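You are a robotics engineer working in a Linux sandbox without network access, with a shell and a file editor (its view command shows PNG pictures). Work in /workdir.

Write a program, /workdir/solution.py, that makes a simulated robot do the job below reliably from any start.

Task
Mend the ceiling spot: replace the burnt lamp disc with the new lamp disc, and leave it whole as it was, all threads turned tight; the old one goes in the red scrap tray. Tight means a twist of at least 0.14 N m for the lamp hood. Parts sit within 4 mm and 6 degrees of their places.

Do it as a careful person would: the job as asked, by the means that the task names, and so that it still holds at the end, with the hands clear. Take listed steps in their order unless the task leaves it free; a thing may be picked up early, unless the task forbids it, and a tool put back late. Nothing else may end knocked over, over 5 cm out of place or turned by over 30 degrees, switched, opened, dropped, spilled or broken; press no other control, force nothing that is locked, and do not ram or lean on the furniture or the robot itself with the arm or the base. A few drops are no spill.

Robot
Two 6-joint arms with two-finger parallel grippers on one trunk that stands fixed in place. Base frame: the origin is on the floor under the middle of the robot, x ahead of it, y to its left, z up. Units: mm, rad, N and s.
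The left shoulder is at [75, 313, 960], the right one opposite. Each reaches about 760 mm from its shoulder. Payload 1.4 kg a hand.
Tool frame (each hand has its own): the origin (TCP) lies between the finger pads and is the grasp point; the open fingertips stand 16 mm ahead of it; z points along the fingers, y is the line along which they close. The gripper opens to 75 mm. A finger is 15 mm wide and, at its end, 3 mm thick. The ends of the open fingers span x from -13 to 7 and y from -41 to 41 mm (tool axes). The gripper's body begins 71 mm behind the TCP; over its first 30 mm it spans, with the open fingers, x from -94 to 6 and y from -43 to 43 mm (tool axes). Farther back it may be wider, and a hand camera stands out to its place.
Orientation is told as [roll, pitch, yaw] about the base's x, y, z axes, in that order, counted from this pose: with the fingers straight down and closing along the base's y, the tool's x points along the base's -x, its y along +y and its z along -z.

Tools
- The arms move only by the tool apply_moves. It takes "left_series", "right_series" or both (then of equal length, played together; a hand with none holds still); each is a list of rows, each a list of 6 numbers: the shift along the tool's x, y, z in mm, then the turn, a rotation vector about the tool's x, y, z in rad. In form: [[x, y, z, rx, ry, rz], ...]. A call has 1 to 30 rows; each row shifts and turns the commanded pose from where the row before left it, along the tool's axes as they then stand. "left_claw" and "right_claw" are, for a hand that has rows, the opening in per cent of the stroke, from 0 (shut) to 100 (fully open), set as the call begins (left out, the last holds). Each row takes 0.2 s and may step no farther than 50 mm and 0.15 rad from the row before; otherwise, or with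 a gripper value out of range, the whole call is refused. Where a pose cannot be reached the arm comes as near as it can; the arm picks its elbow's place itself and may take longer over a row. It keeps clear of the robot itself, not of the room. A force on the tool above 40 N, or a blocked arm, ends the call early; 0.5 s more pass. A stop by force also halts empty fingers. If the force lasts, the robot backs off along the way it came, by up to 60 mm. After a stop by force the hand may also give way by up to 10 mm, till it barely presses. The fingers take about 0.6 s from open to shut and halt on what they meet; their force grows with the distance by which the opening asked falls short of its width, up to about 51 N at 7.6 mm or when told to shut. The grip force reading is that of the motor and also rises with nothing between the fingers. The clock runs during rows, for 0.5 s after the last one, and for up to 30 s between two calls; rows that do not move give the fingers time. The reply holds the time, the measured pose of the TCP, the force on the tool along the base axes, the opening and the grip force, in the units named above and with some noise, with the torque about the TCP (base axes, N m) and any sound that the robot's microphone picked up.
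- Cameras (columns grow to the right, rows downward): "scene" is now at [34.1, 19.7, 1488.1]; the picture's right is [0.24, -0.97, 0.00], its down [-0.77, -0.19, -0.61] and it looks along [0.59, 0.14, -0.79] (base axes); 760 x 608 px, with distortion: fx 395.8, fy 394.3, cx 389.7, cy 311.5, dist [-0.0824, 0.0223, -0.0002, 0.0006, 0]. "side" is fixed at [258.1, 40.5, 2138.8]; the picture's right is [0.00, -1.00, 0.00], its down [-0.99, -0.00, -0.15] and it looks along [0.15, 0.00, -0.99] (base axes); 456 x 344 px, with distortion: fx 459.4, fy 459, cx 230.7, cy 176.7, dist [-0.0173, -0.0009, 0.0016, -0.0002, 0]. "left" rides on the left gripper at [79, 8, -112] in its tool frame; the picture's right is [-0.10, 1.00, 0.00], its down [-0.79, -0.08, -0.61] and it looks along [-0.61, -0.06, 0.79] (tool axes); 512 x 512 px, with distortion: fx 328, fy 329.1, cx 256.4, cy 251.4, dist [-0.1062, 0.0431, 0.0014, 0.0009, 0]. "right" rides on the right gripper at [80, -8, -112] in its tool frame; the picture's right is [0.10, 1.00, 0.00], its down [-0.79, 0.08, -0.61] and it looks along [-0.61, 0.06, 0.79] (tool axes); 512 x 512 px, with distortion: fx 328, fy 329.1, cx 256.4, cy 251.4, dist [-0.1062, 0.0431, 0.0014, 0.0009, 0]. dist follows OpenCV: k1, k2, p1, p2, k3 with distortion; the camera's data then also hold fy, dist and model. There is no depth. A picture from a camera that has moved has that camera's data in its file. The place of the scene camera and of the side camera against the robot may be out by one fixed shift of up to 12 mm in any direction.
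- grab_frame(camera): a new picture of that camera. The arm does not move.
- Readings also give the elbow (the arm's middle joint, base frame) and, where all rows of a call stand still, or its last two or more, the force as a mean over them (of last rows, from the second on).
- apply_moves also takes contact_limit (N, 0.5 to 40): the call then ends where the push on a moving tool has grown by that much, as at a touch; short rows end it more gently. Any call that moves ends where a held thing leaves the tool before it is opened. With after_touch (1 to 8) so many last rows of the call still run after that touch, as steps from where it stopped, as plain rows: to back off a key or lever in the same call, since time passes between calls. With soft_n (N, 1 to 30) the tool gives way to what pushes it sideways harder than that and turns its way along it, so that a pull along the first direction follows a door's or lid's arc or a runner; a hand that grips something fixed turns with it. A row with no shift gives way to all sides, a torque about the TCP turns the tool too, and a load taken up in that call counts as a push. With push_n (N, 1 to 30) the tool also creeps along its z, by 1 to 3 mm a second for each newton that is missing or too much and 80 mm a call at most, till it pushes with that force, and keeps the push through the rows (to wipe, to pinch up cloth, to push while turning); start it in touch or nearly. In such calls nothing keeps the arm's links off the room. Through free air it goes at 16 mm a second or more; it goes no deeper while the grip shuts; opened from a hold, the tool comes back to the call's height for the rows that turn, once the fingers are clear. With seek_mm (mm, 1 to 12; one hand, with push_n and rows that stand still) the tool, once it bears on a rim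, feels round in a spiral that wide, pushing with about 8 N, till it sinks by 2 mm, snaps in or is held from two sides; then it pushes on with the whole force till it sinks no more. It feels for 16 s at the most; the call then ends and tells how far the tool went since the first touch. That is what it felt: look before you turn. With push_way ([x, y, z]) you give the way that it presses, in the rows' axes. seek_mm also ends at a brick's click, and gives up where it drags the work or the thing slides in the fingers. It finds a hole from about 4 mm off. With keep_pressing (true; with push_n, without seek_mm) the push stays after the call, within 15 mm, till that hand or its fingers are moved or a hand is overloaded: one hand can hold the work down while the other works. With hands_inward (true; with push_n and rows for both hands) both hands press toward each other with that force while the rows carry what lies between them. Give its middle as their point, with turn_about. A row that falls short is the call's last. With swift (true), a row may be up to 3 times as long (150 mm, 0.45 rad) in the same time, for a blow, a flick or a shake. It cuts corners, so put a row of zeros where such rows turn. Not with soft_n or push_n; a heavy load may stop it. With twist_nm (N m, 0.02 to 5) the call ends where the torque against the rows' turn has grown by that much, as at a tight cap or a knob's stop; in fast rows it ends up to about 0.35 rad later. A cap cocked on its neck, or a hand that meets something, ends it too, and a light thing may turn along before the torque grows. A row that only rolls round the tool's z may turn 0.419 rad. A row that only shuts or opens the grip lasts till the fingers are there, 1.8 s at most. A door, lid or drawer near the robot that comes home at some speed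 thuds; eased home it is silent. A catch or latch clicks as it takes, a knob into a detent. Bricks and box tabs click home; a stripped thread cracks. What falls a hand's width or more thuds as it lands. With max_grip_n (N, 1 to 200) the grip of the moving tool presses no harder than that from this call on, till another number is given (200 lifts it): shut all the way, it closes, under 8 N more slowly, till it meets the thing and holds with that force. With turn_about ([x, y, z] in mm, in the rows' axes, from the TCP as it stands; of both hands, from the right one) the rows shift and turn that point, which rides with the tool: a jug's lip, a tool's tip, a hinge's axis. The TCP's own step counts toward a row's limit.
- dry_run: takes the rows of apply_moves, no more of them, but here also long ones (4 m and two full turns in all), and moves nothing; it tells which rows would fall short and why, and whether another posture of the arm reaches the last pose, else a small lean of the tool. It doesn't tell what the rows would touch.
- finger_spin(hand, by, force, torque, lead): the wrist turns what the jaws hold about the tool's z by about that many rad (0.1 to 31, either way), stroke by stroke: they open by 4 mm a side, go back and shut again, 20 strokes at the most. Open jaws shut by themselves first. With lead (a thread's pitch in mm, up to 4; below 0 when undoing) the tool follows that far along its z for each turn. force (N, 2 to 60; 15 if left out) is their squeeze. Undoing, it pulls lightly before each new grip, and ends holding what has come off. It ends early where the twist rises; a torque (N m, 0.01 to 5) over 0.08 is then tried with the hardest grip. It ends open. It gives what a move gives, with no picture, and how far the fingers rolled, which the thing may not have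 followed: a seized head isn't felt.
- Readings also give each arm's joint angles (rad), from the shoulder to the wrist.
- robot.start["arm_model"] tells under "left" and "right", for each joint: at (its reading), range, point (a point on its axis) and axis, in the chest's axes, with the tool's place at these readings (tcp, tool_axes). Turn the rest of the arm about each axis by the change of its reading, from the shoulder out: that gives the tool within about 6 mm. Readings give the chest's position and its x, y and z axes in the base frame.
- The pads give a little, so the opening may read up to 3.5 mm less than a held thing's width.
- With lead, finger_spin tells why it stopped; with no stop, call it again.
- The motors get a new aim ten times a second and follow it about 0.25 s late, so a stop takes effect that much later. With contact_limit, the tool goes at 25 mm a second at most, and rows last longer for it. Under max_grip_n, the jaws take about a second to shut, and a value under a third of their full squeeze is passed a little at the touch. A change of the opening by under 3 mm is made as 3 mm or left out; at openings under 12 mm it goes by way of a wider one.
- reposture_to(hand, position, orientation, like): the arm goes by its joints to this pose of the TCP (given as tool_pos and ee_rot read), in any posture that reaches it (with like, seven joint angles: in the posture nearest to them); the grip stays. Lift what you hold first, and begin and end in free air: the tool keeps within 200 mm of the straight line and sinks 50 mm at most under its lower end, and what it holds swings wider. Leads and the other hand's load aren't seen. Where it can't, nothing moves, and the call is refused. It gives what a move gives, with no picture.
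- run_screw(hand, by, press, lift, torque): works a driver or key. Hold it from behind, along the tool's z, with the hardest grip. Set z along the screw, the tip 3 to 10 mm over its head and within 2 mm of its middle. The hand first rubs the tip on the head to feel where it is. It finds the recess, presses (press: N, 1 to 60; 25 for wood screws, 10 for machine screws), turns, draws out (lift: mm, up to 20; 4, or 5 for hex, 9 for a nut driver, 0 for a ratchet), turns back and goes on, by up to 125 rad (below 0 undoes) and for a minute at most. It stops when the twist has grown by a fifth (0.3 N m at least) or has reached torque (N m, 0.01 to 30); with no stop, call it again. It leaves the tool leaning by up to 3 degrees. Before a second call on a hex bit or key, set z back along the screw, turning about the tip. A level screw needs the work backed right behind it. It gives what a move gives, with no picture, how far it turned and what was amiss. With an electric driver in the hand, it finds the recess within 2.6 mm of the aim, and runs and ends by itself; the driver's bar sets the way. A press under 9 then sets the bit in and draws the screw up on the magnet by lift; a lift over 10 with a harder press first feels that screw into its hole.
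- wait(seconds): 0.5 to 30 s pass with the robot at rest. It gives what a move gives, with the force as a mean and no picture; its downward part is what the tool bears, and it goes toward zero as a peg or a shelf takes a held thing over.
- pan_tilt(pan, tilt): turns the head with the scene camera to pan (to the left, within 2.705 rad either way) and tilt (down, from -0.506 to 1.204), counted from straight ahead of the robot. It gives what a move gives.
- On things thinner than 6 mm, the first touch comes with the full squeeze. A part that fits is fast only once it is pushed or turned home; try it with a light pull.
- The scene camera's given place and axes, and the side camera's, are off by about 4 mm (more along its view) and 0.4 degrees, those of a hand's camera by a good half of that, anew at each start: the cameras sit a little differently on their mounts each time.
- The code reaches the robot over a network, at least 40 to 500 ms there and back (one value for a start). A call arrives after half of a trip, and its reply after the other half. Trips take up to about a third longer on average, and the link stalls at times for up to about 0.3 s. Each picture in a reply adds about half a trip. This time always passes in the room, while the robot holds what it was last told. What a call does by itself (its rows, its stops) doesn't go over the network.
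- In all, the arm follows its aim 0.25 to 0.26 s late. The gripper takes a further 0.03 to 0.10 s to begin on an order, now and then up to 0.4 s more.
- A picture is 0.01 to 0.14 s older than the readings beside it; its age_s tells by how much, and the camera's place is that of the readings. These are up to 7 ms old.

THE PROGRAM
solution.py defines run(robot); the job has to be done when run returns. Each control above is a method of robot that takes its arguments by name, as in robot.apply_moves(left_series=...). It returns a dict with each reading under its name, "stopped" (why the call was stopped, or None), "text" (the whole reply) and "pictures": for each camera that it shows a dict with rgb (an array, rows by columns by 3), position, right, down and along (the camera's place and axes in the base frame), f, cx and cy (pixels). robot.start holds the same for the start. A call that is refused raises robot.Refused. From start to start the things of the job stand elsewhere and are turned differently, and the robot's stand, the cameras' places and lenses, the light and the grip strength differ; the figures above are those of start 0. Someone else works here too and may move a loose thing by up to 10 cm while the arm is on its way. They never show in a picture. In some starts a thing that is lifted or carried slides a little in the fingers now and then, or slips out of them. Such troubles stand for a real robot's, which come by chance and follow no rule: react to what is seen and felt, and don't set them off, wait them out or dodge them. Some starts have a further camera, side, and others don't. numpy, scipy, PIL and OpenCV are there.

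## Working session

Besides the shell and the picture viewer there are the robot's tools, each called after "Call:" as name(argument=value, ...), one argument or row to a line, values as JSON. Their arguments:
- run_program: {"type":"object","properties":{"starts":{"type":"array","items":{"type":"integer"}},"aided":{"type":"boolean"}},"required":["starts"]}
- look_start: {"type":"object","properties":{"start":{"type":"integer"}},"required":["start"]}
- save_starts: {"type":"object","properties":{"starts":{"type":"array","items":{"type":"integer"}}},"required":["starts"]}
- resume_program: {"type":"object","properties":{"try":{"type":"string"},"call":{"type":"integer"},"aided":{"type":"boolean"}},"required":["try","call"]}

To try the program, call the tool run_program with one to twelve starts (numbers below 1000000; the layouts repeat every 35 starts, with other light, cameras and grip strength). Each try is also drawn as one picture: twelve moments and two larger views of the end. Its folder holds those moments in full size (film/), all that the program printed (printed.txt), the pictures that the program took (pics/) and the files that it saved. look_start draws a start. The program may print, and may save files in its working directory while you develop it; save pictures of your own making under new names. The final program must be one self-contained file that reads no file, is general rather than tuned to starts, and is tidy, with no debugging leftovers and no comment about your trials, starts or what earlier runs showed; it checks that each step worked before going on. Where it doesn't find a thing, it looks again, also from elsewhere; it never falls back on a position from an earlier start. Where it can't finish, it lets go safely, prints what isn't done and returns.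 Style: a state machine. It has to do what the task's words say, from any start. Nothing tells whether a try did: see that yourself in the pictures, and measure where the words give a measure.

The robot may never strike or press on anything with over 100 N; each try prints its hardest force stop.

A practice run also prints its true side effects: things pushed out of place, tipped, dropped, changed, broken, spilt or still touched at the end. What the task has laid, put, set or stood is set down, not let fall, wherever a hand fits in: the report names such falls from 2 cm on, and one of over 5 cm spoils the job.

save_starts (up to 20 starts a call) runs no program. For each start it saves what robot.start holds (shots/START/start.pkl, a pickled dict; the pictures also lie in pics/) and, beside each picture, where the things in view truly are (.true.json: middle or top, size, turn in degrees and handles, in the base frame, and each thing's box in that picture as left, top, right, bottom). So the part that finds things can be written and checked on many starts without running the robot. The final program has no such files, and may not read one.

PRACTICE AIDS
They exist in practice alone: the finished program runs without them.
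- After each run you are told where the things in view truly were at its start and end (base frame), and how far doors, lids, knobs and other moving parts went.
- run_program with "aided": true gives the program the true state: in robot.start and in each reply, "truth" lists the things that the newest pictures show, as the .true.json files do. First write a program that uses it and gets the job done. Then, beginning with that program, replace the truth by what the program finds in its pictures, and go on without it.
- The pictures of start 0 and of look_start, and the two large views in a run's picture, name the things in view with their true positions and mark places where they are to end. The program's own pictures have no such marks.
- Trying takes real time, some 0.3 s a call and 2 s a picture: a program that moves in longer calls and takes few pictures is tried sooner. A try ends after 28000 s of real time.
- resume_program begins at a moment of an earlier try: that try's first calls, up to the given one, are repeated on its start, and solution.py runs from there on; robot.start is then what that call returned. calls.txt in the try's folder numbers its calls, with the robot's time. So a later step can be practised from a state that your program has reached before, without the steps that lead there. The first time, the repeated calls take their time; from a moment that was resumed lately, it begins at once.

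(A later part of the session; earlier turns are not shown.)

View /tmp/v139.png

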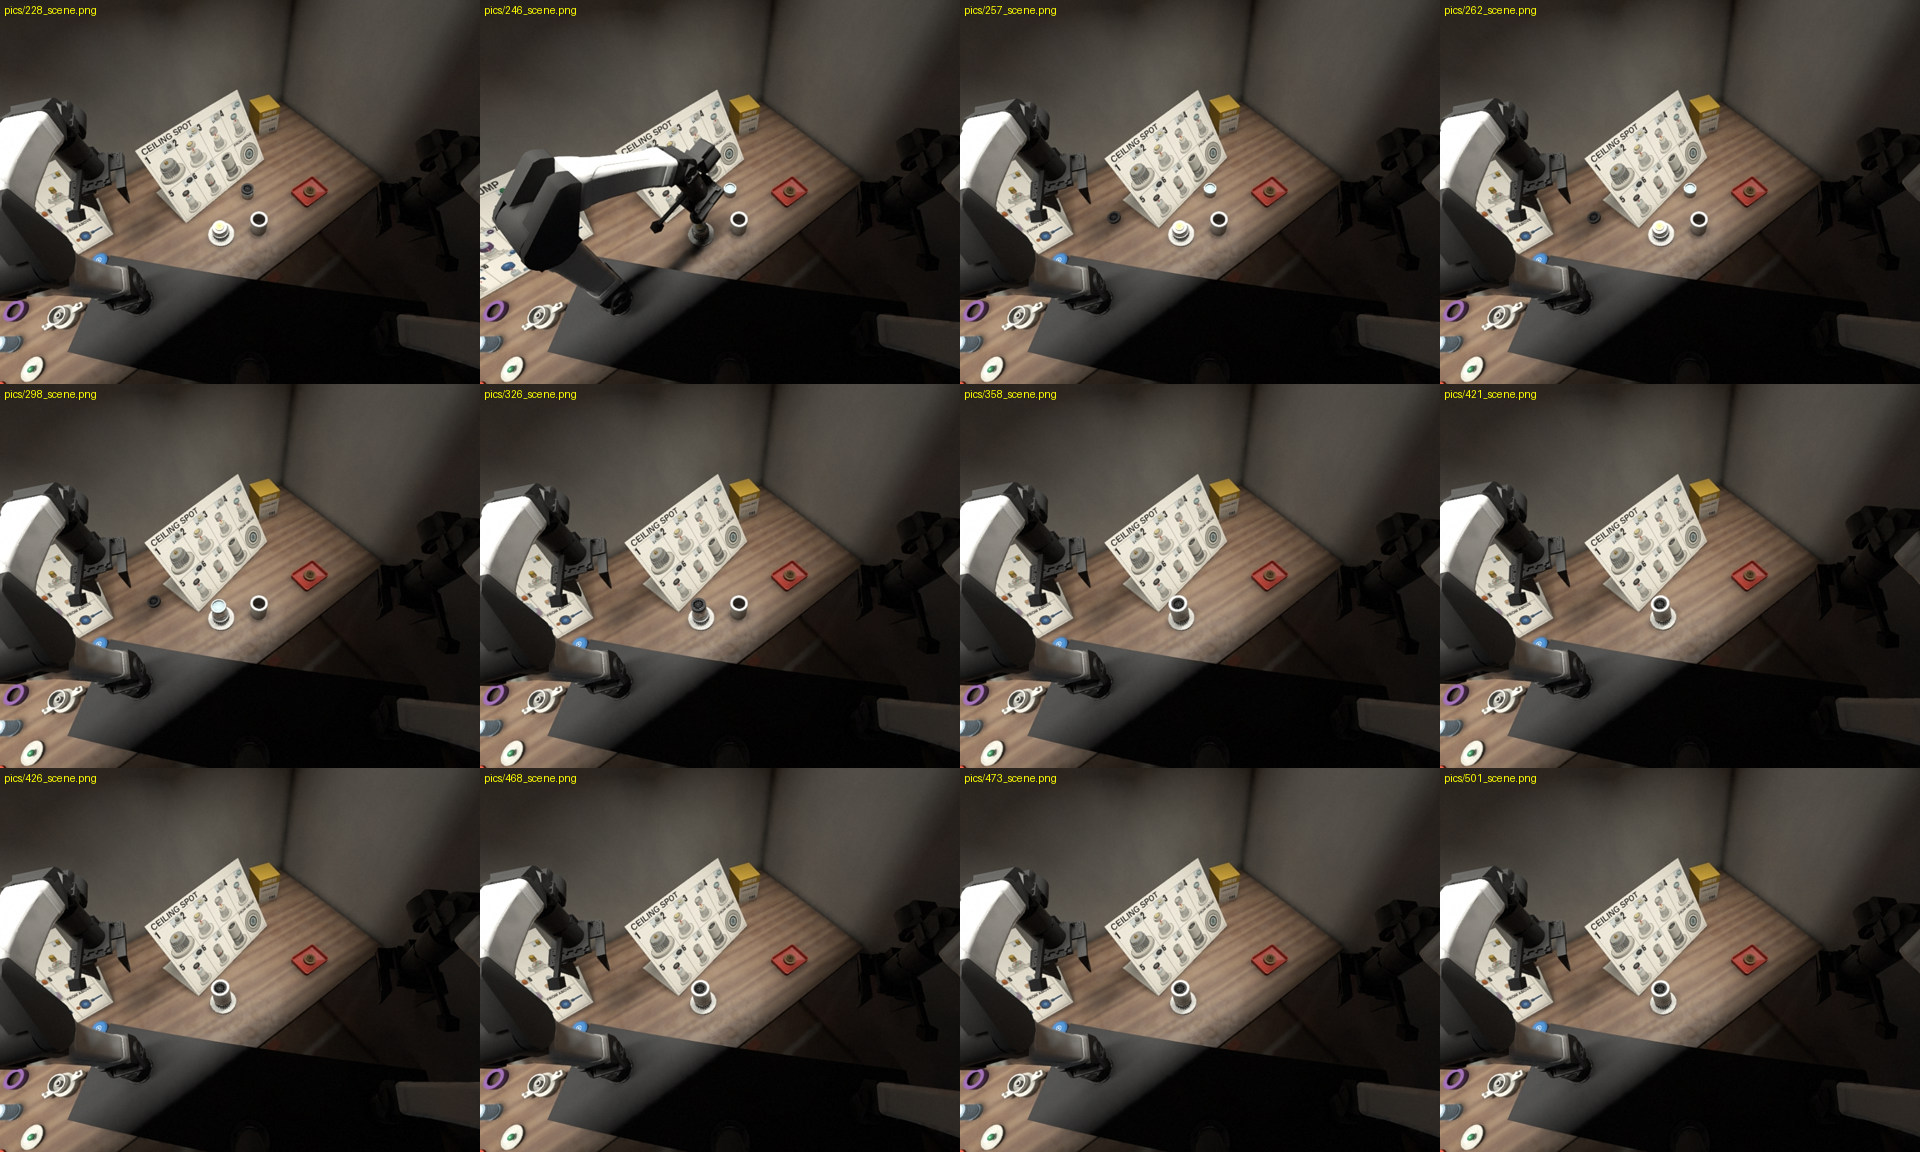

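```bash
cd /workdir; sed -n 1257,1700p solution.py
```

```text
class Job:
    """The state machine. Each state is a method that returns the next state.

    mounted: the pieces on the base, from below. crooked: the part on top of them, if it does not sit well.
    loose: the parts on the table. leads: places to look at first for what is missing.
    spilled: something has fallen, so that what is missing may rest in any posture.
    """

    def __init__(self, robot):
        self.robot = robot
        self.arms = [Arm(robot, side) for side in SHOULDER]
        self.burnt, self.new = (Part(name, DISC, 18, 3, 52, 58) for name in ("burnt disc", "new disc"))
        self.optics = [Part("reflector", REFLECTOR, 24, 5, 64, 70), Part("lens", LENS, 17, 8.5, 82, 88),
                       Part("louvre", LOUVRE, 16, 8.5, 93, 99)]
        self.hood = Part("hood", HOOD, 73, 40, HOOD_TIGHT, 109, (97, 76, 57), width=58, weight=0.45)
        self.piles = [pile(self.optics[i:j]) for i, j in itertools.combinations(range(4), 2)]
        self.singles = [self.hood, self.new, self.burnt]
        self.mounted, self.wanted = ([disc, *self.optics, self.hood] for disc in (self.burnt, self.new))
        self.loose, self.leads, self.false_leads, self.inspected = [], [], [], self.mounted
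        self.thread, self.tight, self.scrapped, self.crooked, self.unsure = THREAD, False, False, None, False
        self.table, self.scene_shift, self.seen_close, self.spilled = TABLE_GUESS, np.zeros(3), False, False
        self.spot = self.tray = self.overview = self.head_pose = self.planner = None
        self.nudges = itertools.cycle(NUDGES)

    def run(self):
        """Runs the states; whatever goes wrong in one of them leads to recovery, and at last to giving up."""
        state, troubles, steps = self.survey, 0, 0
        while state:
            steps += 1
            try:
                state = state() if steps < MOST_STEPS else self.give_up()
            except Exception as trouble:
                print("Trouble in %s: %s" % (state.__name__, trouble))
                troubles += 4 if state == self.search else 1
                state = self.recover if troubles < MOST_TROUBLES else self.give_up

    # ------------------------------------------------------------ states

    def survey(self):
        """Takes the arms out of the head's view and finds everything anew."""
        self.park()
        expected, self.loose, self.tray, self.overview = self.loose, [], None, None
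        sought = expected + [part for part, _ in self.false_leads] + self.singles
        for pose in HEAD_POSES:
            view = self.head_view(pose)
            if not self.overview and self.find_spot(view):
                self.overview, self.head_pose = view, pose
            if self.overview:
                view.wood = self.overview.table_tint(self.spot)
                view.blockers += self.standing()
                self.find_again(view, expected)
                self.find_anew(view, sought, np.array([430, 60, self.table]), 430)
                if self.tray and not any(map(self.lacks, sought)):
                    break
        self.leads += [part.body.foot for part in expected if part not in self.loose]
        if not self.overview:
            raise Trouble("the spot is not in sight")
        self.map_room()
        return self.decide

    def decide(self):
        """Chooses the next step by what is now known to be where."""
        if not any(arm.calibrated for arm in self.arms):
            return self.learn_arm
        if self.unsure or self.missing() and self.mounted != self.inspected:
            return self.inspect
        if self.anything_missing():
            return self.search
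        self.leads = []
        if not all(part.body.stands() for part in self.loose):
            return self.stand_up
        if self.crooked or self.mounted != self.wanted[:len(self.mounted)]:
            return self.unscrew if self.thread > 0 else self.take_off
        if not self.scrapped:
            return self.scrap
        if self.mounted != self.wanted:
            return self.put_on
        return self.finish if self.tight else self.tighten

    def learn_arm(self):
        arm = self.planner.sweep(self.hood, self.site_of(self.hood)).arm
        self.calibrate(arm, self.spot, 12, 4)
        self.table, arm.shift = arm.cal.x[20], np.zeros(3)
        self.place_spot(arm.cal.x[18:], close=True)
        return self.survey

    def inspect(self):
        """Finds out what is on the base and how it sits."""
        view = self.look_at(self.spot.point(60), (200, 240, 290))
        if not view:
            raise Trouble("no hand can look at the spot")
        base = self.see_base(view, None, 22)
        order = [self.new if self.scrapped else self.burnt, *self.optics, self.hood]
        empty = view.refine(Body(self.stack([]), base.foot), base, (2, 2, 0.006))
        bare = Seating(empty.evidence, 0, True, [], None, None)
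        fits = [self.measure(view, order[:order.index(p.pieces[0])], p) for p in (order[0], *self.piles, self.hood)]
        top = max([bare] + [fit for fit in fits if fit.rise > -5],
                  key=lambda fit: fit.evidence - (0 if fit.good else 15 * (len(fit.part.pieces) - 1)))
        self.mounted, self.crooked = top.under + (top.part.pieces if top.part else []), None
        if not top.good:
            self.crooked, top.part.body = top.part, top.body
        if top.part is not self.hood or abs(top.rise) > 1.5:
            self.set_thread(self.thread_at(self.hood.seat + top.rise) if top.part is self.hood else 0)
            self.tight = False
        self.loose = [part for part in self.loose if not set(part.pieces) & set(self.mounted)]
        self.place_spot(self.spot.foot, close=True)
        self.unsure, self.inspected = False, self.mounted
        return self.survey

    def search(self):
        """Looks with the hands' cameras for what the head has not found."""
        middle, visited = np.array([400, 60, self.table]), []
        last = self.leads[-1] if self.leads else self.spot.foot
        things = [place for place in self.planner.room.small_things() if span(place, middle) < 430]
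        around = grid(middle, 150, 300, 150).reshape(-1, 3)
        groups = [sorted(places, key=lambda place: span(place, last)) for places in (things, self.leads, around)]
        for place in itertools.chain(self.leads[-1:], *groups):
            if self.planner.room.near_table(place) and all(span(place, other) > 50 for other in visited):
                visited.append(place)
                self.look_for_missing(at_height(place, self.table))
            if not self.anything_missing():
                self.park()
                return self.decide
        self.spilled, self.false_leads = True, []
        if self.loose and self.missing():
            self.leads.append(last)
            self.carry(min(self.loose, key=lambda part: span(part.body.foot, last)), None)
        raise Trouble("not found: " + ", ".join([piece.name for piece in self.missing()] or ["the tray"]))

    def stand_up(self):
        self.carry(next(part for part in self.loose if not part.body.stands()), None)
        return self.survey

    def unscrew(self):
        """Breaks the hood loose under a firm press, and turns it, stroke by stroke, past the thread's end."""
        sweep = self.reach_hood()
        self.tight, stiff = False, True
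        while self.thread > -0.7:
            yaw = self.grip_hood(sweep, sweep.low)
            if stiff:
                self.turn_hood(sweep, min(0.55, sweep.high - yaw), self.firm_press(sweep.arm))
                stiff = False
            self.turn_hood(sweep, sweep.high - facing(sweep.arm.pose()[1]), LIGHT_PRESS)
            self.release_hood(sweep)
        self.set_thread(0)
        self.withdraw(sweep)
        return self.survey

    def take_off(self):
        tops = [part for part in self.piles + self.singles if part.pieces == self.mounted[-len(part.pieces):]]
        part = self.crooked or max(tops, key=lambda top: len(top.pieces))
        self.carry(part, self.tray_site() if part is self.burnt else None)
        return self.survey

    def scrap(self):
        self.carry(self.burnt, self.tray_site())
        return self.survey

    def put_on(self):
        part = next(part for part in self.loose if part.pieces[0] is self.wanted[len(self.mounted)])
        self.carry(part, self.base_site(part))
        return self.survey

    def tighten(self):
        """Runs the hood down under a light press, and pulls it tight in short turns under a firm one."""
        sweep = self.reach_hood()
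        arm, idle, firm, pulled = sweep.arm, [], [], False
        while not pulled and self.thread < THREAD + 2.5 * np.pi:
            room = self.grip_hood(sweep, sweep.high) - sweep.low
            free_run = min(THREAD - 1.3 - self.thread, room)
            if free_run > 0.2 and not firm:
                idle.append(self.turn_hood(sweep, -free_run, LIGHT_PRESS))
                room -= free_run
                if idle[-1] > self.running_twist(idle[:-1]) + 0.13:
                    firm.append(idle.pop())
            press = self.firm_press(arm) if room > 0.1 else 0
            middle, balance = arm.local(self.spot.point(self.hood.seat + self.hood.grip)), np.zeros(6)
            while room > 0.1 and not pulled and span(arm.place(middle), self.spot.foot) < 8:
                firm.append(self.turn_hood(sweep, -0.11, press, balance))
                balance += 0.6 * np.r_[level(arm.force), 1000 * level(arm.torque)]
                room -= 0.11
                pulled = self.feels_tight(np.array(firm) - self.running_twist(idle))
            self.release_hood(sweep)
        self.withdraw(sweep)
        self.set_thread(THREAD)
        view = arm.look()
        self.see_base(view, self.mounted, 22)
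        seating = self.measure(view, self.mounted[:-1], self.hood)
        self.tight = pulled and seating.good and seating.rise < 2
        if not self.tight:
            raise Trouble("the hood has not screwed down tight")
        return self.survey

    def finish(self):
        print("Done: the new disc is in, the hood is tight and the burnt disc lies in the tray.")
        return None

    def recover(self):
        """Takes the hands up from whatever they were at, and notes a part that has been lost."""
        for arm in self.arms:
            if arm.pose()[0][2] > self.table + 230 and not arm.hold:
                continue
            self.unsure = True
            arm.mishaps.append(arm.pose())
            arm.follow([arm.pose()] * 3, touching=True)
            if arm.hold:
                self.leads += list(np.linspace(arm.hold.origin, arm.held().foot, 4))
                if abs(arm.gap - arm.hold.part.width) > 5:
                    arm.hold, self.spilled = None, True
                elif arm.hold.part.pieces[0] in self.mounted:
                    self.touch_down(arm, at_height(arm.held().foot, self.table + arm.hold.part.seat))
                    arm.hold = None
            if not arm.hold:
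                arm.claw(OPEN)
            self.lift_clear(arm)
        return self.put_aside

    def put_aside(self):
        """Sets down, by touch, whatever is still in the fingers."""
        for arm in self.arms:
            if arm.hold:
                part, place = arm.hold.part, self.bare_place(arm)
                if not place:
                    self.park()
                    place = self.bare_place(arm)
                if not place:
                    raise Trouble("there is no free place for the %s" % part.name)
                self.travel(arm, arm.bringing(place[0].foot + 40 * UP, place[1]))
                self.stand(arm)
                if part in self.piles:
                    self.loose.remove(part)
                    self.leads.append(part.body.foot)
        return self.survey

    def give_up(self):
        """Lets go safely and tells what is left to do."""
        for step in (self.recover, self.put_aside, self.stand_holds, self.park):
            try:
                if self.planner:
                    step()
            except Exception as trouble:
                print("Trouble while letting go: %s" % trouble)
        open_steps = [] if self.scrapped else ["the burnt disc is not in the tray"]
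        open_steps += ["the %s is not in place" % piece.name for piece in self.wanted if piece not in self.mounted]
        open_steps += ["the %s sits crooked" % self.crooked.name] if self.crooked else []
        open_steps += [] if self.tight else ["the hood is not tightened"]
        print("Not done: " + "; ".join(open_steps or ["the last look at the table"]))
        return None

    # ------------------------------------------------------------ what is where

    def missing(self):
        parts = self.loose + [arm.hold.part for arm in self.arms if arm.hold] + [self.burnt] * self.scrapped
        known = self.mounted + [piece for part in parts for piece in part.pieces]
        return [piece for piece in self.singles + self.optics if piece not in known]

    def lacks(self, part):
        return set(part.pieces) <= set(self.missing())

    def anything_missing(self):
        return bool(self.missing()) or not (self.tray or self.scrapped)

    def standing(self):
        return [self.spot] + [part.body for part in self.loose]

    def bodies(self):
        return self.standing() + ([self.tray.body] if self.tray else [])

    def stack(self, pieces):
        """The shape of the base with these pieces on it; None stands for pieces that are not known."""
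        if pieces is None:
            return FLANGE + Shape(solids=[(29, 38, 118)])
        if self.hood in pieces:
            return FLANGE + HOOD.raised(self.hood.seat)
        return FLANGE + NECK + (piled(pieces, 0) if pieces else PIN)

    def under(self, part):
        return self.mounted[:self.mounted.index(part.pieces[0])]

    def set_thread(self, angle):
        self.thread = angle
        self.hood.seat = float(np.interp(angle, (0, THREAD), (HOOD_LOOSE, HOOD_TIGHT)))

    @staticmethod
    def thread_at(height):
        return float(np.interp(height, (HOOD_TIGHT, HOOD_LOOSE), (THREAD, 0)))

    def place_spot(self, foot, close=False):
        self.spot = Body(self.stack(self.mounted), at_height(foot, self.table))
        self.seen_close = close
        if self.planner:
            self.planner.bodies = self.bodies()

    def place_part(self, part, body):
        part.body = Body(part.shape, body.foot, body.axis).at_rest(self.table)
        self.loose = [other for other in self.loose if other is not part] + [part]
        if self.planner:
            self.planner.bodies = self.bodies()

    def forget(self, part):
        self.false_leads.append((part, part.body.foot))
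        self.loose.remove(part)

    def lose(self, part, view):
        """Notes that a part is not at its place, and looks for it round about."""
        self.forget(part)
        self.leads.append(at_height(part.body.foot, self.table))
        self.find_near(view, self.leads[-1])
        raise Trouble("the %s is not where it was" % part.name)

    def head_view(self, pose):
        self.robot.pan_tilt(pan=pose[0], tilt=pose[1])
        view = View(self.robot.grab_frame(camera="scene")["pictures"]["scene"])
        view.eye += self.scene_shift
        view.blockers.append(PLATE)
        return view

    def find_spot(self, view):
        """Finds the spot with the scene camera, and shifts that camera to agree with the hand's."""
        shapes = [self.stack(self.mounted)] + [self.stack(None)] * self.unsure
        for shape in shapes if self.spot else ():
            body = view.find(Body(shape, self.spot.foot), 22, (15, 3, 0.01))
            if body.quality > 0.55:
                shift = self.seen_close * (self.spot.foot - body.foot)
                view.eye += shift
                self.scene_shift += shift
                self.place_spot(body.foot + shift)
                return True
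        for shape in shapes:
            body = view.search(shape, np.array([430, 60, self.table]), 430, lambda v, b: is_white(v, b, 38, 7.6))
            if body and body.quality > 0.5:
                self.place_spot(body.foot)
                return True
        return False

    def find_again(self, view, parts):
        """Finds parts where they were; one whose place does not show is taken to be still there."""
        for part in filter(self.lacks, parts):
            body = part.body.at_rest(self.table)
            if shown_share(view, body) > 0.7:
                body = view.find(body, 10, body.spread(8))
                if body.quality < GOOD_FIT or not self.looks_like(part, view, body):
                    continue
            self.place_part(part, body)
            view.blockers.append(part.body)

    def find_anew(self, view, parts, centre, reach):
        """Finds the tray and missing parts within reach of centre; of rival fits the best supported one counts."""
        if not self.tray:
            tray = Tray(view, centre, reach - 70)
            self.tray = tray if tray.body.quality > 0.6 else None
        if self.tray and self.lacks(self.burnt):
            self.scrapped = self.tray.holds_disc(view)
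        fits = [(view.search(part.shape, centre, reach, lambda v, b: self.looks_like(part, v, b)), part)
                for part in dict.fromkeys(parts) if self.lacks(part) and not self.spilled]
        for body, part in sorted((fit for fit in fits if fit[0]), key=lambda fit: -fit[0].evidence):
            if body.quality > GOOD_FIT and self.lacks(part) and self.looks_like(part, view, body):
                self.place_part(part, body)
                view.blockers.append(part.body)

    def find_near(self, view, centre):
        """Finds what is missing in a picture of a hand's camera."""
        view.blockers += self.standing()
        self.find_anew(view, self.piles + self.singles, centre, 170)
        self.map_room()

    def find_fallen(self, views, centre):
        """Finds the missing part, in any posture, that the pictures support best. Tells whether there was one."""
        finds = []
        for part, axes, view in itertools.product(filter(self.lacks, self.piles + self.singles), POSTURES, views):
            body = view.search(part.shape, centre, 100, lambda v, b: self.looks_like(part, v, b), axes)
            if body and body.quality > FAINT_FIT:
                guesses = [body, body.flipped()] if body.lies() or len(part.pieces) == 1 else [body]
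                finds += [(*self.support(views, part, guess), part) for guess in guesses]
        _, body, part = max((find for find in finds if find[1]), key=lambda find: find[0], default=(0, None, None))
        if part:
            either_way_up = part is self.burnt and not body.lies()
            self.place_part(part, Body(part.shape, body.foot) if either_way_up else body)
            for view in views:
                view.blockers.append(part.body)
        return bool(part)

    def support(self, views, part, guess):
        """A score for how well the pictures agree with a guess, and its best fit if they do so well enough."""
        fits = [view.find(guess, 7, guess.spread(5)) for view in views]
        quality = np.mean([fit.quality for fit in fits])
        if quality < FALLEN_FIT or max(fit.evidence for fit in fits) < 20:
            return 0, None
        marked = part.shape + HOOD_GROOVES if part is self.hood else part.shape
        edginess = np.mean([view.edginess(Body(marked, fit.foot, fit.axis)) for view, fit in zip(views, fits)])
        score = quality + 0.3 * edginess + 0.12 * len(part.pieces)
        return score, max(fits, key=lambda fit: fit.quality) if score > 0.05 or part is self.hood else None

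    def looks_like(self, part, view, body):
        crowded = any(span(body.middle(), other.middle()) < body.girth() + other.girth() - 6 for other in self.bodies())
        refuted = sum(lost is part and span(body.foot, foot) < 15 for lost, foot in self.false_leads) > 1
        if crowded or refuted or shown_share(view, body) < 0.55 or not on_table(view, body):
            return False
        if part in self.optics[1:]:
            return paleness(view, body) > -0.85 if part.name == "lens" else paleness(view, body) < 0.2
        return part is not self.new or not body.stands() or is_white(view, body, 19, 12)

    def map_room(self):
        self.planner = Planner(Room(self.overview, self.table, self.bodies()), self.arms, self.bodies())

    def bare_place(self, arm):
        """A place for the held part that a new picture shows to be bare, or None."""
        view = self.head_view(self.head_pose)
        view.wood = self.overview.wood
        self.planner.room.bare = Room(view, self.table, self.bodies()).bare
        return self.planner.resting_place(arm)

    def base_site(self, part):
        rise = max(part.headroom(), part.entry + part.hover() - part.seat)
        hinge = np.arctan2(part.body.axis[0], -part.body.axis[1]) if part is self.crooked else None
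        return Site("base", self.spot.point(part.seat), rise, self.spot, hinge)

    def tray_site(self):
        return Site("tray", self.tray.body.point(TRAY_FLOOR), 45, self.tray.body, self.tray.yaw)

    def site_of(self, part):
        return Site("table", part.body.foot, part.headroom(), part.body) if part in self.loose else self.base_site(part)

    # ------------------------------------------------------------ looking closely

    def calibrate(self, arm, target, across, height):
        """Learns where the hand truly is by looking at a standing body from several sides.

        The arm is shifted so that it agrees with what is known of where that body stands.
        """
        arm.cal, arm.shift, tints = Calibration(arm.side, target.foot, across, height), np.zeros(3), []
        for turn, lean in TOUR:
            pose = self.planner.vantage(arm, target.point(target.shape.top() / 2), turn, lean)
            if pose:
                self.travel(arm, pose)
                view = arm.look()
                view.blockers += self.planner.others(target)
                body = view.find_widely(target, 20 if arm.cal.agreeing > 1 else 55, (20, 20, 0.08), 0.15)
                if body.quality > SURE_FIT:
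                    arm.cal.observe(arm.joints(), view.eye, body, arm.shift)
                    arm.shift = target.foot - arm.cal.x[18:]
                    tints.append(view.table_tint(body))
        if arm.cal.agreeing < 3:
            raise Trouble("the %s hand's camera has lost sight of its target" % arm.side)
```

```bash
cd /workdir; sed -n 1700,2058p solution.py
```

```text
            raise Trouble("the %s hand's camera has lost sight of its target" % arm.side)
        arm.calibrated, arm.wood = True, np.nanmedian(tints, 0)

    def enlist(self, arm, target):
        if not arm.calibrated:
            self.calibrate(arm, target, 8, 3)

    def look_at(self, point, distances, turns=(0, 0.7, -0.7)):
        """A picture of a point by whichever hand gets there, or None."""
        for arm in sorted(self.arms, key=lambda a: span(point, SHOULDER[a.side]) - 200 * a.calibrated):
            for lean, turn in itertools.product((0.2, 0.45, -0.1, 0.7), turns):
                pose = self.planner.vantage(arm, point, turn, lean, distances)
                if pose and self.planner.room.clear_of_walls(pose[0]):
                    self.park(but=arm)
                    self.enlist(arm, self.spot)
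                    pose = self.planner.vantage(arm, point, turn, lean, distances)
                    if pose:
                        self.travel(arm, pose)
                        return arm.look()
        return None

    def look_for_missing(self, place):
        """Looks at a place on the table; from two sides if things may have fallen."""
        sides = ((-0.6, -1.0, -0.2), (0.6, 1.0, 0.2)) if self.spilled else ((0, 0.7, -0.7),)
        views = list(filter(None, (self.look_at(place, (260, 300, 350), turns) for turns in sides)))
        for view in views:
            self.find_near(view, place)
        while self.spilled and self.find_fallen(views, place):
            self.map_room()

    def see_base(self, view, pieces, reach):
        body = view.find(Body(self.stack(pieces), self.spot.foot), reach, (reach, 3, 0.006))
        if body.quality < GOOD_FIT:
            raise Trouble("the spot is not where it was")
        self.place_spot(body.foot, close=True)
        return body

    def measure(self, view, under, part):
        """How a part sits on top of others on the base."""
        guess = Body(part.shape, self.spot.point(part.seat + 1))
        top = view.find_widely(guess, 10, (5, 5, 0.08), 0.48 if part in self.optics else 0.32, enough=0.5)
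        view.blockers.append(top)
        base = view.find(Body(self.stack(under), self.spot.foot), 6, (6, 3, 0.006))
        view.blockers.pop()
        sight = top.point(part.height / 2) - view.eye
        aside = unit(np.cross(UP, sight))
        offset, upward = top.point(part.height / 2) - base.point(part.seat + part.height / 2), np.cross(sight, aside)
        rise, tilt = (offset @ upward) / upward[2], np.linalg.norm(np.cross(top.axis, base.axis))
        good = min(top.quality, base.quality) > GOOD_FIT and max(abs(rise), abs(offset @ aside)) < 3 and tilt < 0.08
        return Seating(top.evidence + base.evidence, rise, good, under, part, top)

    def see_part(self, arm, part, reach):
        """Where a standing or mounted part is, by the hand's camera."""
        view = arm.look()
        if part is self.crooked:
            self.see_base(view, None, reach)
            body = view.find_widely(part.body, reach, (5, 5, 0.08), 0.15)
            if body.quality < GOOD_FIT:
                raise Trouble("the %s is not seen on the base" % part.name)
            part.body = body
        elif part in self.loose:
            view.blockers += [other for other in self.standing() if other is not part.body]
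            body = view.find(part.body, reach, part.body.spread(reach))
            if body.confirms(part.body) and shown_share(view, body) > 0.3:
                self.place_part(part, body)
            elif shown_share(view, part.body) > 0.35:
                self.lose(part, view)
            else:
                body = part.body
        else:
            base = self.see_base(view, self.mounted, reach)
            body = Body(part.shape, base.point(part.seat), base.axis)
        return body

    def see_hold(self, arm):
        """Checks how the part sits in the fingers; gives the picture, with the part as a blocker."""
        view, part = arm.look(), arm.hold.part
        before = arm.held()
        body = view.find_widely(before, 10, (5, 5, 0.06), 0.22, part.slide)
        if abs(arm.gap - part.width) > 3.5 or not body.confirms(before):
            raise Trouble("the %s is not in the fingers as it should be" % part.name)
        still = view.refine(before, before, (0.2, 0.3, 0.003), (2, 1.5, 1.5))
        if still.quality > body.quality - 0.06:
            body = still
        arm.hold.settle(body, *arm.pose())
        view.blockers.append(body)
        return view

    # ------------------------------------------------------------ moving and carrying

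    def travel(self, arm, pose):
        arm.move(*self.planner.path(arm, *pose))

    def park(self, but=None):
        for arm in self.arms:
            R = attitude(PARK_YAW[arm.side], arm.hold.lean() if arm.hold else 0.1)
            places = [arm.rest(out) + up * UP for out in (210, 270, 330) for up in (45, 0)]
            p = next((p for p in places if arm.margin(p, R) > 0), places[0])
            if arm is not but and np.linalg.norm(arm.pose()[0] - p) > 25:
                waypoints = self.planner.path(arm, p, R) if self.planner else [(p, R)]
                arm.move(*waypoints, step=28 if arm.hold else 42, turn=0.13)

    def lift_clear(self, arm):
        """Rises straight up, as far as the arm reaches, till hand and load are over the spot's top."""
        p, R = arm.pose()
        lowest = min(p[2] - 18, arm.held().foot[2] if arm.hold else np.inf)
        least = min(-0.03, arm.margin(p, R) - 0.01)
        heights = [h for h in np.arange(10, self.table + 135 - lowest, 10) if arm.margin(p + h * UP, R) > least]
        if heights:
            arm.rise(heights[-1], step=8)

    def approach(self, arm, part, yaw, lean):
        """Brings the open fingers down round a part; along its axis if it sits crooked."""
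        body = part.body if part in self.loose or part is self.crooked else Body(part.shape, self.spot.point(part.seat))
        self.enlist(arm, body if part in self.loose and body.stands() else self.spot)
        if arm.gap < OPEN - 3:
            arm.claw(OPEN)
        tip, bias = pad_tip(lean), np.zeros(3)

        def pose_over(body, height):
            way = body.axis if part is self.crooked else UP
            R = rot(turn_onto(UP, way)) @ attitude(yaw, lean)
            return part.grasp(body) + height * way - R @ tip, R

        depth = body.highest() - part.grasp(body)[2]
        self.travel(arm, pose_over(body, depth + HOVER + 2))
        body = self.see_part(arm, part, 22)
        arm.move(pose_over(body, depth + 7), pose_over(body, 9), step=9)
        for attempt in range(9):
            goal = part.grasp(self.see_part(arm, part, 8)) + 0.6 * UP
            miss = arm.place(tip) - goal
            leeway = 1 + 0.12 * attempt
            if -1.7 < miss[2] < 1.7 * leeway or part is self.hood and abs(miss[2]) < 5:
                if np.hypot(*miss[:2]) < 2.5 * leeway:
                    return
            if attempt > 1:
                bias = np.clip(bias - 0.6 * miss, -4, 4)
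            if miss[2] < 1.7:
                arm.rise(10)
            arm.glide(tip, goal + bias)
        raise Trouble("the fingers do not settle round the %s" % part.name)

    def carry(self, part, goal):
        """Takes a part a step toward its goal, or to a free place; if it is hemmed in, a neighbour goes first."""
        part, plan = self.plan_carry(part, goal)
        upright, R = part not in self.loose or part.body.stands(), attitude(plan.yaw_to, plan.lean_to)
        self.park(but=plan.arm)
        self.pick(plan.arm, part, plan.yaw_from, plan.lean_from)
        if not upright:
            self.tip_over(plan.arm, plan.goal, R)
        elif plan.goal.kind == "base":
            self.mount(plan.arm, R)
        elif plan.goal.kind == "tray":
            self.lay_in_tray(plan.arm, plan.goal, R)
        else:
            self.set_down(plan.arm, plan.goal, R)

    def plan_carry(self, part, goal):
        foot = self.site_of(part).foot
        neighbours = [other for other in self.loose if other is not part and span(other.body.foot, foot) < 150]
        for mover in [part] + neighbours:
            if mover in self.loose and not mover.body.stands():
                plan = self.planner.righting(mover)
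            else:
                plan = self.planner.carry(mover, self.site_of(mover), goal if mover is part else None)
            if plan.arm:
                return mover, plan
        if part in self.loose and not part.body.stands():
            self.forget(part)
        raise Trouble("no arm can carry the %s" % part.name)

    def pick(self, arm, part, yaw, lean):
        """Grips a part and lifts it; one that comes off the base must leave the base standing."""
        self.approach(arm, part, yaw, lean)
        arm.claw(0)
        if abs(arm.gap - part.width + 0.7) > 2.2:
            raise Trouble("the fingers have not closed on the %s" % part.name)
        arm.hold = Hold(part, self.see_part(arm, part, 5), *arm.pose())
        p, R = arm.pose()
        if part in self.loose:
            self.loose.remove(part)
            self.planner.bodies = self.bodies()
            arm.move((p + part.hover() * UP, R), step=9)
            return
        if part is self.crooked:
            self.unsure = True
            righted = arm.bringing(at_height(self.spot.foot, arm.held().foot[2] + 4), R)
            arm.move(righted, step=2, turn=0.03, touching=True)
            p, R = arm.pose()
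        arm.move((p + 10 * UP, R), step=4)
        base = self.see_hold(arm).find(Body(self.stack(self.under(part)), self.spot.point(4)), 8, (5, 8, 0.03))
        if base.foot[2] > self.table + 4:
            self.set_thread(np.pi if part is self.hood else 0)
            raise Trouble("the base comes up with the %s" % part.name)
        arm.move((p + (part.entry + part.hover() - part.seat) * UP, R), step=9)
        self.mounted, self.crooked = self.under(part), None
        self.set_thread(0)
        self.place_spot(self.spot.foot, self.seen_close)

    @staticmethod
    def touch_down(arm, foot):
        """Lowers the held part till it stands at foot, or on something higher."""
        for height in (*np.arange(arm.held().foot[2] - foot[2] - 9, 3, -9), -2.5, -6, -10):
            arm.glide(arm.hold.foot, foot + height * UP, touching=True, upright=height > 0)
            reached = arm.held().foot[2] - foot[2]
            if reached > height + (1.2 if height < 0 and reached < 5 else 8):
                break

    @staticmethod
    def let_go(arm, opening, rise):
        arm.hold = None
        arm.claw(opening)
        arm.rise(rise)

    def stand(self, arm):
        """Stands the held part on the table under it."""
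        part, body = arm.hold.part, arm.held()
        self.touch_down(arm, body.foot + (self.table - body.lowest()) * UP)
        self.place_part(part, arm.held())
        self.let_go(arm, OPEN, part.headroom())

    def stand_holds(self):
        for arm in self.arms:
            if arm.hold:
                self.stand(arm)

    def set_down(self, arm, site, R):
        self.travel(arm, arm.bringing(site.foot + arm.hold.part.hover() * UP, R))
        self.see_hold(arm)
        arm.move(arm.bringing(site.foot + 9 * UP, R), step=8)
        self.stand(arm)

    def tip_over(self, arm, site, R):
        """Turns a fallen part with the hand and leaves it on the table, to be found anew."""
        part, held = arm.hold.part, arm.hold.body(np.zeros(3), R)
        arm.rise(35)
        self.travel(arm, (at_height(site.foot - held.middle(), self.table + 28 - held.lowest()), R))
        self.stand(arm)
        self.loose.remove(part)
        self.leads.append(part.body.middle())

    def lay_in_tray(self, arm, site, R):
        """Lays the held disc on the tray's floor, and looks whether it lies there."""
        self.travel(arm, arm.bringing(site.foot + site.rise * UP, R))
        tray = Tray(self.see_hold(arm), self.tray.body.foot, 30)
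        if tray.body.quality < 0.3 or span(tray.body.foot, site.foot) > 18:
            raise Trouble("the tray is not where it was")
        foot = (site.foot + tray.body.point(TRAY_FLOOR)) / 2
        arm.move(arm.bringing(foot + 9 * UP, R), step=9)
        self.touch_down(arm, foot)
        self.leads.append(foot)
        self.let_go(arm, self.burnt.width + 9, site.rise)
        self.scrapped = tray.holds_disc(arm.look())

    def mount(self, arm, R):
        """Puts the held part on the base; where it lands high, lifts it and tries a little aside."""
        part = arm.hold.part
        self.travel(arm, arm.bringing(self.spot.point(part.entry + part.hover()), R))
        self.see_base(self.see_hold(arm), self.mounted, 22)
        for nudge in itertools.islice(self.nudges, 4):
            if self.slip_on(arm, R, nudge):
                break
            arm.rise(self.table + part.entry + 14 - arm.held().foot[2], step=7)
        else:
            raise Trouble("the %s does not go on" % part.name)
        self.mounted, self.nudges = self.mounted + part.pieces, itertools.cycle(NUDGES)
        self.place_spot(self.spot.foot, close=True)
        self.let_go(arm, OPEN, part.headroom())
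        if not self.measure(arm.look(), self.under(part), part).good:
            raise Trouble("the %s does not seem to sit well" % part.name)

    def slip_on(self, arm, R, nudge):
        """Lowers the held part by sight, on a slant, so that no joint turns back. Tells whether it got home."""
        part, bearing = arm.hold.part, arm.bearing(self.spot.foot)
        across = heading(bearing + np.pi / 2)
        aside = nudge[0] * heading(bearing) + nudge[1] * across
        arm.move(arm.bringing(self.spot.point(part.entry + HOVER) + 7 * across, R), step=7)
        base = self.see_base(self.see_hold(arm), self.mounted, 8)
        for height, slant in ((13, 3.5), (6, 0.5), (2.5, 0)):
            goal = base.point(part.entry + height) + aside + slant * across
            if slant or span(arm.held().foot, goal) > 1.1:
                arm.glide(arm.hold.foot, goal, touching=not slant, upright=True)
                base = self.see_base(self.see_hold(arm), self.mounted, 6)
        for height in (*part.stops, part.seat - 1.5):
            for deeper in (0, 2):
                arm.glide(arm.hold.foot, base.point(height - deeper) + aside, touching=True, upright=height > part.seat)
                base = self.see_base(self.see_hold(arm), self.mounted, 6)
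                if arm.held().foot[2] - base.foot[2] < height + (7 if height > part.seat else 4.3):
                    break
            else:
                return False
            aside = np.zeros(3)
        return True

    # ------------------------------------------------------------ the hood's thread

    def reach_hood(self):
        sweep = self.planner.sweep(self.hood, self.site_of(self.hood))
        self.approach(sweep.arm, self.hood, sweep.yaw, sweep.lean)
        return sweep

    def swing_to(self, sweep, yaw):
        """Takes the open hand round the hood's axis till it faces yaw."""
        start, point = facing(sweep.arm.pose()[1]), self.spot.point(self.hood.seat + self.hood.grip)
        yaws = np.linspace(start, yaw, int(abs(yaw - start) / 0.12) + 2)
        sweep.arm.follow(eased([grip_pose(point, a, sweep.lean) for a in yaws]))

    def grip_hood(self, sweep, yaw):
        """Shuts the fingers on the hood with the hand facing yaw; gives the yaw reached."""
        arm, tip = sweep.arm, pad_tip(sweep.lean)
        self.swing_to(sweep, yaw)
        for _ in range(2):
            goal = self.see_part(arm, self.hood, 14).point(self.hood.grip)
            if span(arm.place(tip), goal) < 3:
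                break
            arm.glide(tip, goal)
        arm.claw(0)
        if abs(arm.gap - self.hood.width) > 3.5:
            raise Trouble("the fingers have not closed on the hood")
        return facing(arm.pose()[1])

    @staticmethod
    def firm_press(arm):
        """Presses the held hood down so that the table holds the base; gives the force that the arm allows."""
        arm.follow([arm.pose()] * 2, press=14)
        return min(FIRM_PRESS, 14 + 32 - np.linalg.norm(arm.force))

    def turn_hood(self, sweep, angle, press, balance=np.zeros(6)):
        """Turns the held hood anticlockwise by angle while pressing down; gives the twist at the end."""
        arm, (p, R) = sweep.arm, sweep.arm.pose()
        turns = [rot(UP * a) for a in np.r_[0, np.linspace(0, angle, int(abs(angle) / 0.12) + 2)]]
        try:
            arm.follow(eased([(self.spot.foot + turn @ (p - self.spot.foot), turn @ R) for turn in turns]), press,
                       lean_on=balance)
        finally:
            self.set_thread(self.thread - (facing(arm.pose()[1]) - facing(R)) * (0.96 if angle > 0 else 1))
        return float(arm.torque[2])

    @staticmethod
    def running_twist(readings):
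        return float(np.median([0.05] + readings))

    def feels_tight(self, twists):
        """The twist has risen well over what is asked, or has stayed over it while the base turns along."""
        risen = len(twists) > 1 and twists[-1] > TIGHT_TWIST and twists[-2] > 0.1
        return bool(risen or len(twists) > 5 and np.median(twists[-6:]) > LEAST_TWIST)

    @staticmethod
    def release_hood(sweep):
        sweep.arm.follow([sweep.arm.pose()] * 2, touching=True)
        sweep.arm.claw(OPEN)

    def withdraw(self, sweep):
        self.swing_to(sweep, sweep.yaw)
        sweep.arm.rise(self.hood.headroom())


def run(robot):
    Job(robot).run()
```

```bash
cd /workdir/dev; cat build.sh rs.sh off.sh lg.sh x_early.py; wc devtools.py; sed -n 1,200p devtools.py
```

```text
#!/bin/bash
# build.sh [final]
cd /workdir/dev; P="p1_geom.py p2_vision.py p2b_hand.py p2c_parts.py p3_arm.py p4_room.py p5_plan.py p6_job.py"
if [ "$1" = final ]; then cat $P > ../solution.py; else cat $P devtools.py $1 > ../solution.py; fi; python3 -m py_compile ../solution.py
#!/bin/bash
# rs.sh RUN:N[,RUN:N...] [extra]
cd /workdir/dev; ./build.sh "x_resume.py $2"; echo "RESUME='$1';MOST_TROUBLES=${MT:-9}" >> ../solution.py
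#!/bin/bash
cd /workdir/dev; cat p1_geom.py p2_vision.py p2b_hand.py p2c_parts.py p3_arm.py p4_room.py p5_plan.py p6_job.py vt.py $1 > /tmp/off_$$.py; shift; python3 /tmp/off_$$.py "$@"; rm /tmp/off_$$.py
#!/bin/bash
# lg.sh run from to [exclude-regex]
python3 - "$@" <<'PY'
import sys,re
run,a,b=sys.argv[1],int(sys.argv[2]),int(sys.argv[3]);ex=sys.argv[4] if len(sys.argv)>4 else 'find_things|find_spot|tray__|claw'
n=0
for l in open('/workdir/runs/%s/log.txt'%run):
    m=re.match(r'\s*(?:==)?\s*[#!]?\s*[A-Za-z_]*\s*(\d+)',l)
    if m:n=int(m.group(1))
    if a<=n<=b and not re.search(ex,l):
        l=re.sub(r'\s+',' ',l.strip()).replace('-> None ','').replace('[ ','[').replace(' ]',']').replace('reflector with lens and louvre','optics');print(l[:170])
PY


_decide=Job.decide
def decide(self):
    nxt=_decide(self)
    if self.spilled and nxt.__name__ in('unscrew','take_off','scrap','put_on','tighten') and not self.crooked:
        self.robot.grab_frame(camera='scene')
        print('RECOVERED mounted',brief(self.mounted),'loose',[(brief(p),p.body.foot[:2].round()) for p in self.loose]);return None
    return nxt
Job.decide=decide
 119  404 7237 devtools.py


# ======== development only
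import pickle,time,sys,traceback
np.set_printoptions(precision=2,suppress=True,linewidth=190)
import types
_print=print;_log=open('log.txt','w')
def log(*a): _print(*a,file=_log,flush=True)
SAID=[]
def print(*a):
    if sys.exc_info()[0] and not issubclass(sys.exc_info()[0],Trouble):SAID.append('BUG '+repr(sys.exc_info()[1]));log(traceback.format_exc())
    SAID.append('#%d %s'%(SPY.n,' '.join(map(str,a))));log('#%d'%SPY.n,*a)
class Spy:
    def __init__(s,robot):
        s._r=robot;s.start=robot.start;s.Refused=robot.Refused;s.truth=robot.start.get('truth');s.n=0;s.last=robot.start;s.pics=0;s.seen={}
    def __getattr__(s,name):
        def f(**kw):
            r=getattr(s._r,name)(**kw);s.n+=1;s.pics+=name=='grab_frame'
            if 'truth' in r:
                s.truth=r['truth']
                if name=='grab_frame':s.tell()
            if 'clock' in r:s.last=r
            extra=[l for l in r['text'].split('\n') if not l.startswith(('left_','right_','chest','head','clock','left joints','right joints','taken'))]
            if extra:log('  !',s.n,name,extra)
            if any('leant' in l or 'force' in l for l in extra):SAID.append('#%d %s'%(s.n,extra))
            return r
        return f
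    def tell(s):
        out=[]
        for t in s.truth or []:
            if any(w in t['name'] for w in('lamp','reflector','lens','louvre','tray')):
                v=np.array(t.get('centre',t.get('top'))+[t['yaw'],t.get('tilt',0)]);n=t['name'].replace('spot lamp ','').replace('lamp ','')
                if n not in s.seen or np.abs(v-s.seen[n]).max()>0:out.append('%s %d %d %d y%d t%d'%(n,*v))
                s.seen[n]=v
        if out:log('    T',s.n,' | '.join(out))
def brief(x):
    if isinstance(x,Seating):return 'e%.0f rise %.1f %s %s'%(x.evidence,x.rise,x.good,brief(x.body))
    if isinstance(x,Body):return 'B%s ax%s q%.2f e%.0f'%(x.foot.round(1),(x.axis[:2]*100).round(1),x.quality,x.evidence)
    if isinstance(x,Part):return '+'.join(p.name[:5] for p in x.pieces)
    if isinstance(x,Arm):return x.side
    if isinstance(x,Site):return '%s%s'%(x.kind,x.foot.round())
    if isinstance(x,(float,np.floating)):return '%.2f'%x
    if isinstance(x,(tuple,list)) and len(x)>10:return '..'
    if isinstance(x,(tuple,list)):return '('+' '.join(brief(y) for y in x)+')'
    if isinstance(x,np.ndarray):return str(x) if x.ndim==1 else ''
    if isinstance(x,(View,Shape)) or callable(x):return ''
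    return str(x)
def trace(cls,name,args=True,after=None,indent='  '):
    f=getattr(cls,name)
    def g(self,*a,**k):
        try:r=f(self,*a,**k)
        except Trouble as e:
            log(indent+name,SPY.n,'TROUBLE',e);raise
        log(indent+name,SPY.n,brief(a) if args else '','->',brief(r),after(self,*a) if after else '');return r
    g.__name__=name;setattr(cls,name,g)
def state(name):
    f=getattr(Job,name)
    def g(self):
        log('==',name,SPY.n,'t=%.0f'%SPY.last['clock'])
        if name!='survey' and name!='decide':
            rb=self.robot;self.robot=None
            for a in self.arms:a.robot=None
            pl=self.planner;ov=self.overview;self.planner=self.overview=None
            try:pickle.dump(self,open('job%d.pkl'%SPY.n,'wb'))
            except Exception as e:log('no pickle',e)
            self.robot=rb;self.planner=pl;self.overview=ov
            for a in self.arms:a.robot=rb
        return f(self)
    g.__name__=name;setattr(Job,name,g)
_look=Arm.look
def look(self):
    v=_look(self);b=v.blockers[0];v.name='v%03d'%SPY.n
    pickle.dump(dict(jpg=cv2.imencode('.png',v.rgb)[1],position=v.eye,right=v.axes[0],down=v.axes[1],along=v.axes[2],f=v.focal[0],fy=v.focal[1],cx=v.centre[0],cy=v.centre[1],dist=v.dist,hand=(b.p,b.R,self.gap),truth=SPY.truth),open(v.name+'.pkl','wb'));return v
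Arm.look=look
SENDS=[];_send=Arm.send
def send(self,aims,**k):
    a0,m0=self.aim.copy(),self.motors.copy();r=_send(self,aims,**k)
    SENDS.append(dict(n=SPY.n,side=self.side,a0=a0,m0=m0,aims=np.array(aims),m1=self.motors.copy(),load=self.load.copy(),band=self.band.copy(),way=self.way.copy(),stop=r,by=[sys._getframe(i).f_code.co_name for i in (1,2,3,4)],F=self.force,T=self.torque));return r
Arm.send=send
_find=View.find
def find(self,guess,reach,spread):
    b=_find(self,guess,reach,spread)
    if sys._getframe(1).f_code.co_name not in('search','<listcomp>','<genexpr>'):log('      find',SPY.n,sys._getframe(1+(sys._getframe(1).f_code.co_name=='find_widely')).f_code.co_name,'r%d'%reach,brief(b),'d',(b.foot-guess.foot).round(1))
    return b
View.find=find
for n in 'survey inspect stand_up search learn_arm unscrew take_off scrap put_on tighten put_aside finish recover give_up'.split():state(n)
trace(View,'search',indent='      ');trace(Planner,'carry');trace(Planner,'righting');trace(Job,'find_fallen',args=False);trace(Room,'small_things');trace(Planner,'sweep')
trace(Job,'calibrate',after=lambda s,a,*_:'%s %s %s band %s'%((a.cal.x[:12]*1000).round(),a.cal.x[12:15],a.cal.x[18:],(a.band*1000).round()))
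trace(Job,'measure');trace(Job,'place_part',indent='    ',after=lambda s,p,b:'' if b.stands() else 'LIES' if b.lies() else 'INV');trace(Tray,'holds_disc',args=False);trace(Job,'slip_on',after=lambda s,a,*_:'foot %s F%s'%(a.held().foot-s.spot.foot,a.force))
trace(Job,'turn_hood',args=False,after=lambda s,w,y,p,*_:'yaw %.2f by %.2f press %.0f F%s T%s turns %.2f'%(facing(w.arm.pose()[1]),y,p,w.arm.force,w.arm.torque[:2],s.thread/2/np.pi))
trace(Job,'see_hold',args=False,indent='    ',after=lambda s,a:'%s %s gap %.1f'%(a.hold.foot,a.hold.axis*100,a.gap))
def gl(a,pt,g,*_):
    m=a.place(pt)-g;b=a.bearing(g);return '%s z%.1f miss r%.1f t%.1f z%.1f'%(sys._getframe(2).f_code.co_name,g[2]-740,m@heading(b),m@heading(b+np.pi/2),m[2])
trace(Arm,'glide',args=False,indent='    ',after=gl)
trace(Arm,'claw',indent='    ',after=lambda a,o:'gap %.1f'%a.gap)
trace(Tray,'__init__',args=False,indent='      tray',after=lambda t,*a:'%s yaw %.0f'%(brief(t.body),np.degrees(t.yaw)))
_run=run
MOST_TROUBLES=8
def run(robot):
    global SPY
    _m=types.ModuleType(__name__);_m.__dict__.update(globals());sys.modules[__name__]=_m
    SPY=Spy(robot);t=time.process_time()
    try:_run(SPY)
    except Exception:print(traceback.format_exc())
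    print('end clock %.0f pics %d cpu %.0f'%(SPY.last['clock'],SPY.pics,time.process_time()-t))
    pickle.dump(SENDS,open('sends.pkl','wb'))
    S=[l.replace('Trouble in ','').replace('reflector with lens with louvre','pile') for l in SAID if 'left the tool' not in l or not globals().get('DROPS')]
    for l in S if len(S)<9 else S[:5]+['... %d more'%(len(S)-8)]+S[-3:]:_print(l[-700:] if 'Traceback' in l else l[:110])
_head=Job.head_view
def head_view(self,pose):
    v=_head(self,pose)
    pickle.dump(dict(jpg=cv2.imencode('.png',v.rgb)[1],position=v.eye,right=v.axes[0],down=v.axes[1],along=v.axes[2],f=v.focal[0],fy=v.focal[1],cx=v.centre[0],cy=v.centre[1],dist=v.dist,truth=SPY.truth),open('h%03d.pkl'%SPY.n,'wb'));return v
Job.head_view=head_view
_sup=Job.support
def support(self,views,part,guess):
    r=_sup(self,views,part,guess)
    if r[1]:log('      support',SPY.n,brief(part),'%.2f'%r[0],r[1].middle().round(),r[1].axis.round(1),'q%.2f'%r[1].quality)
    return r
Job.support=support
```

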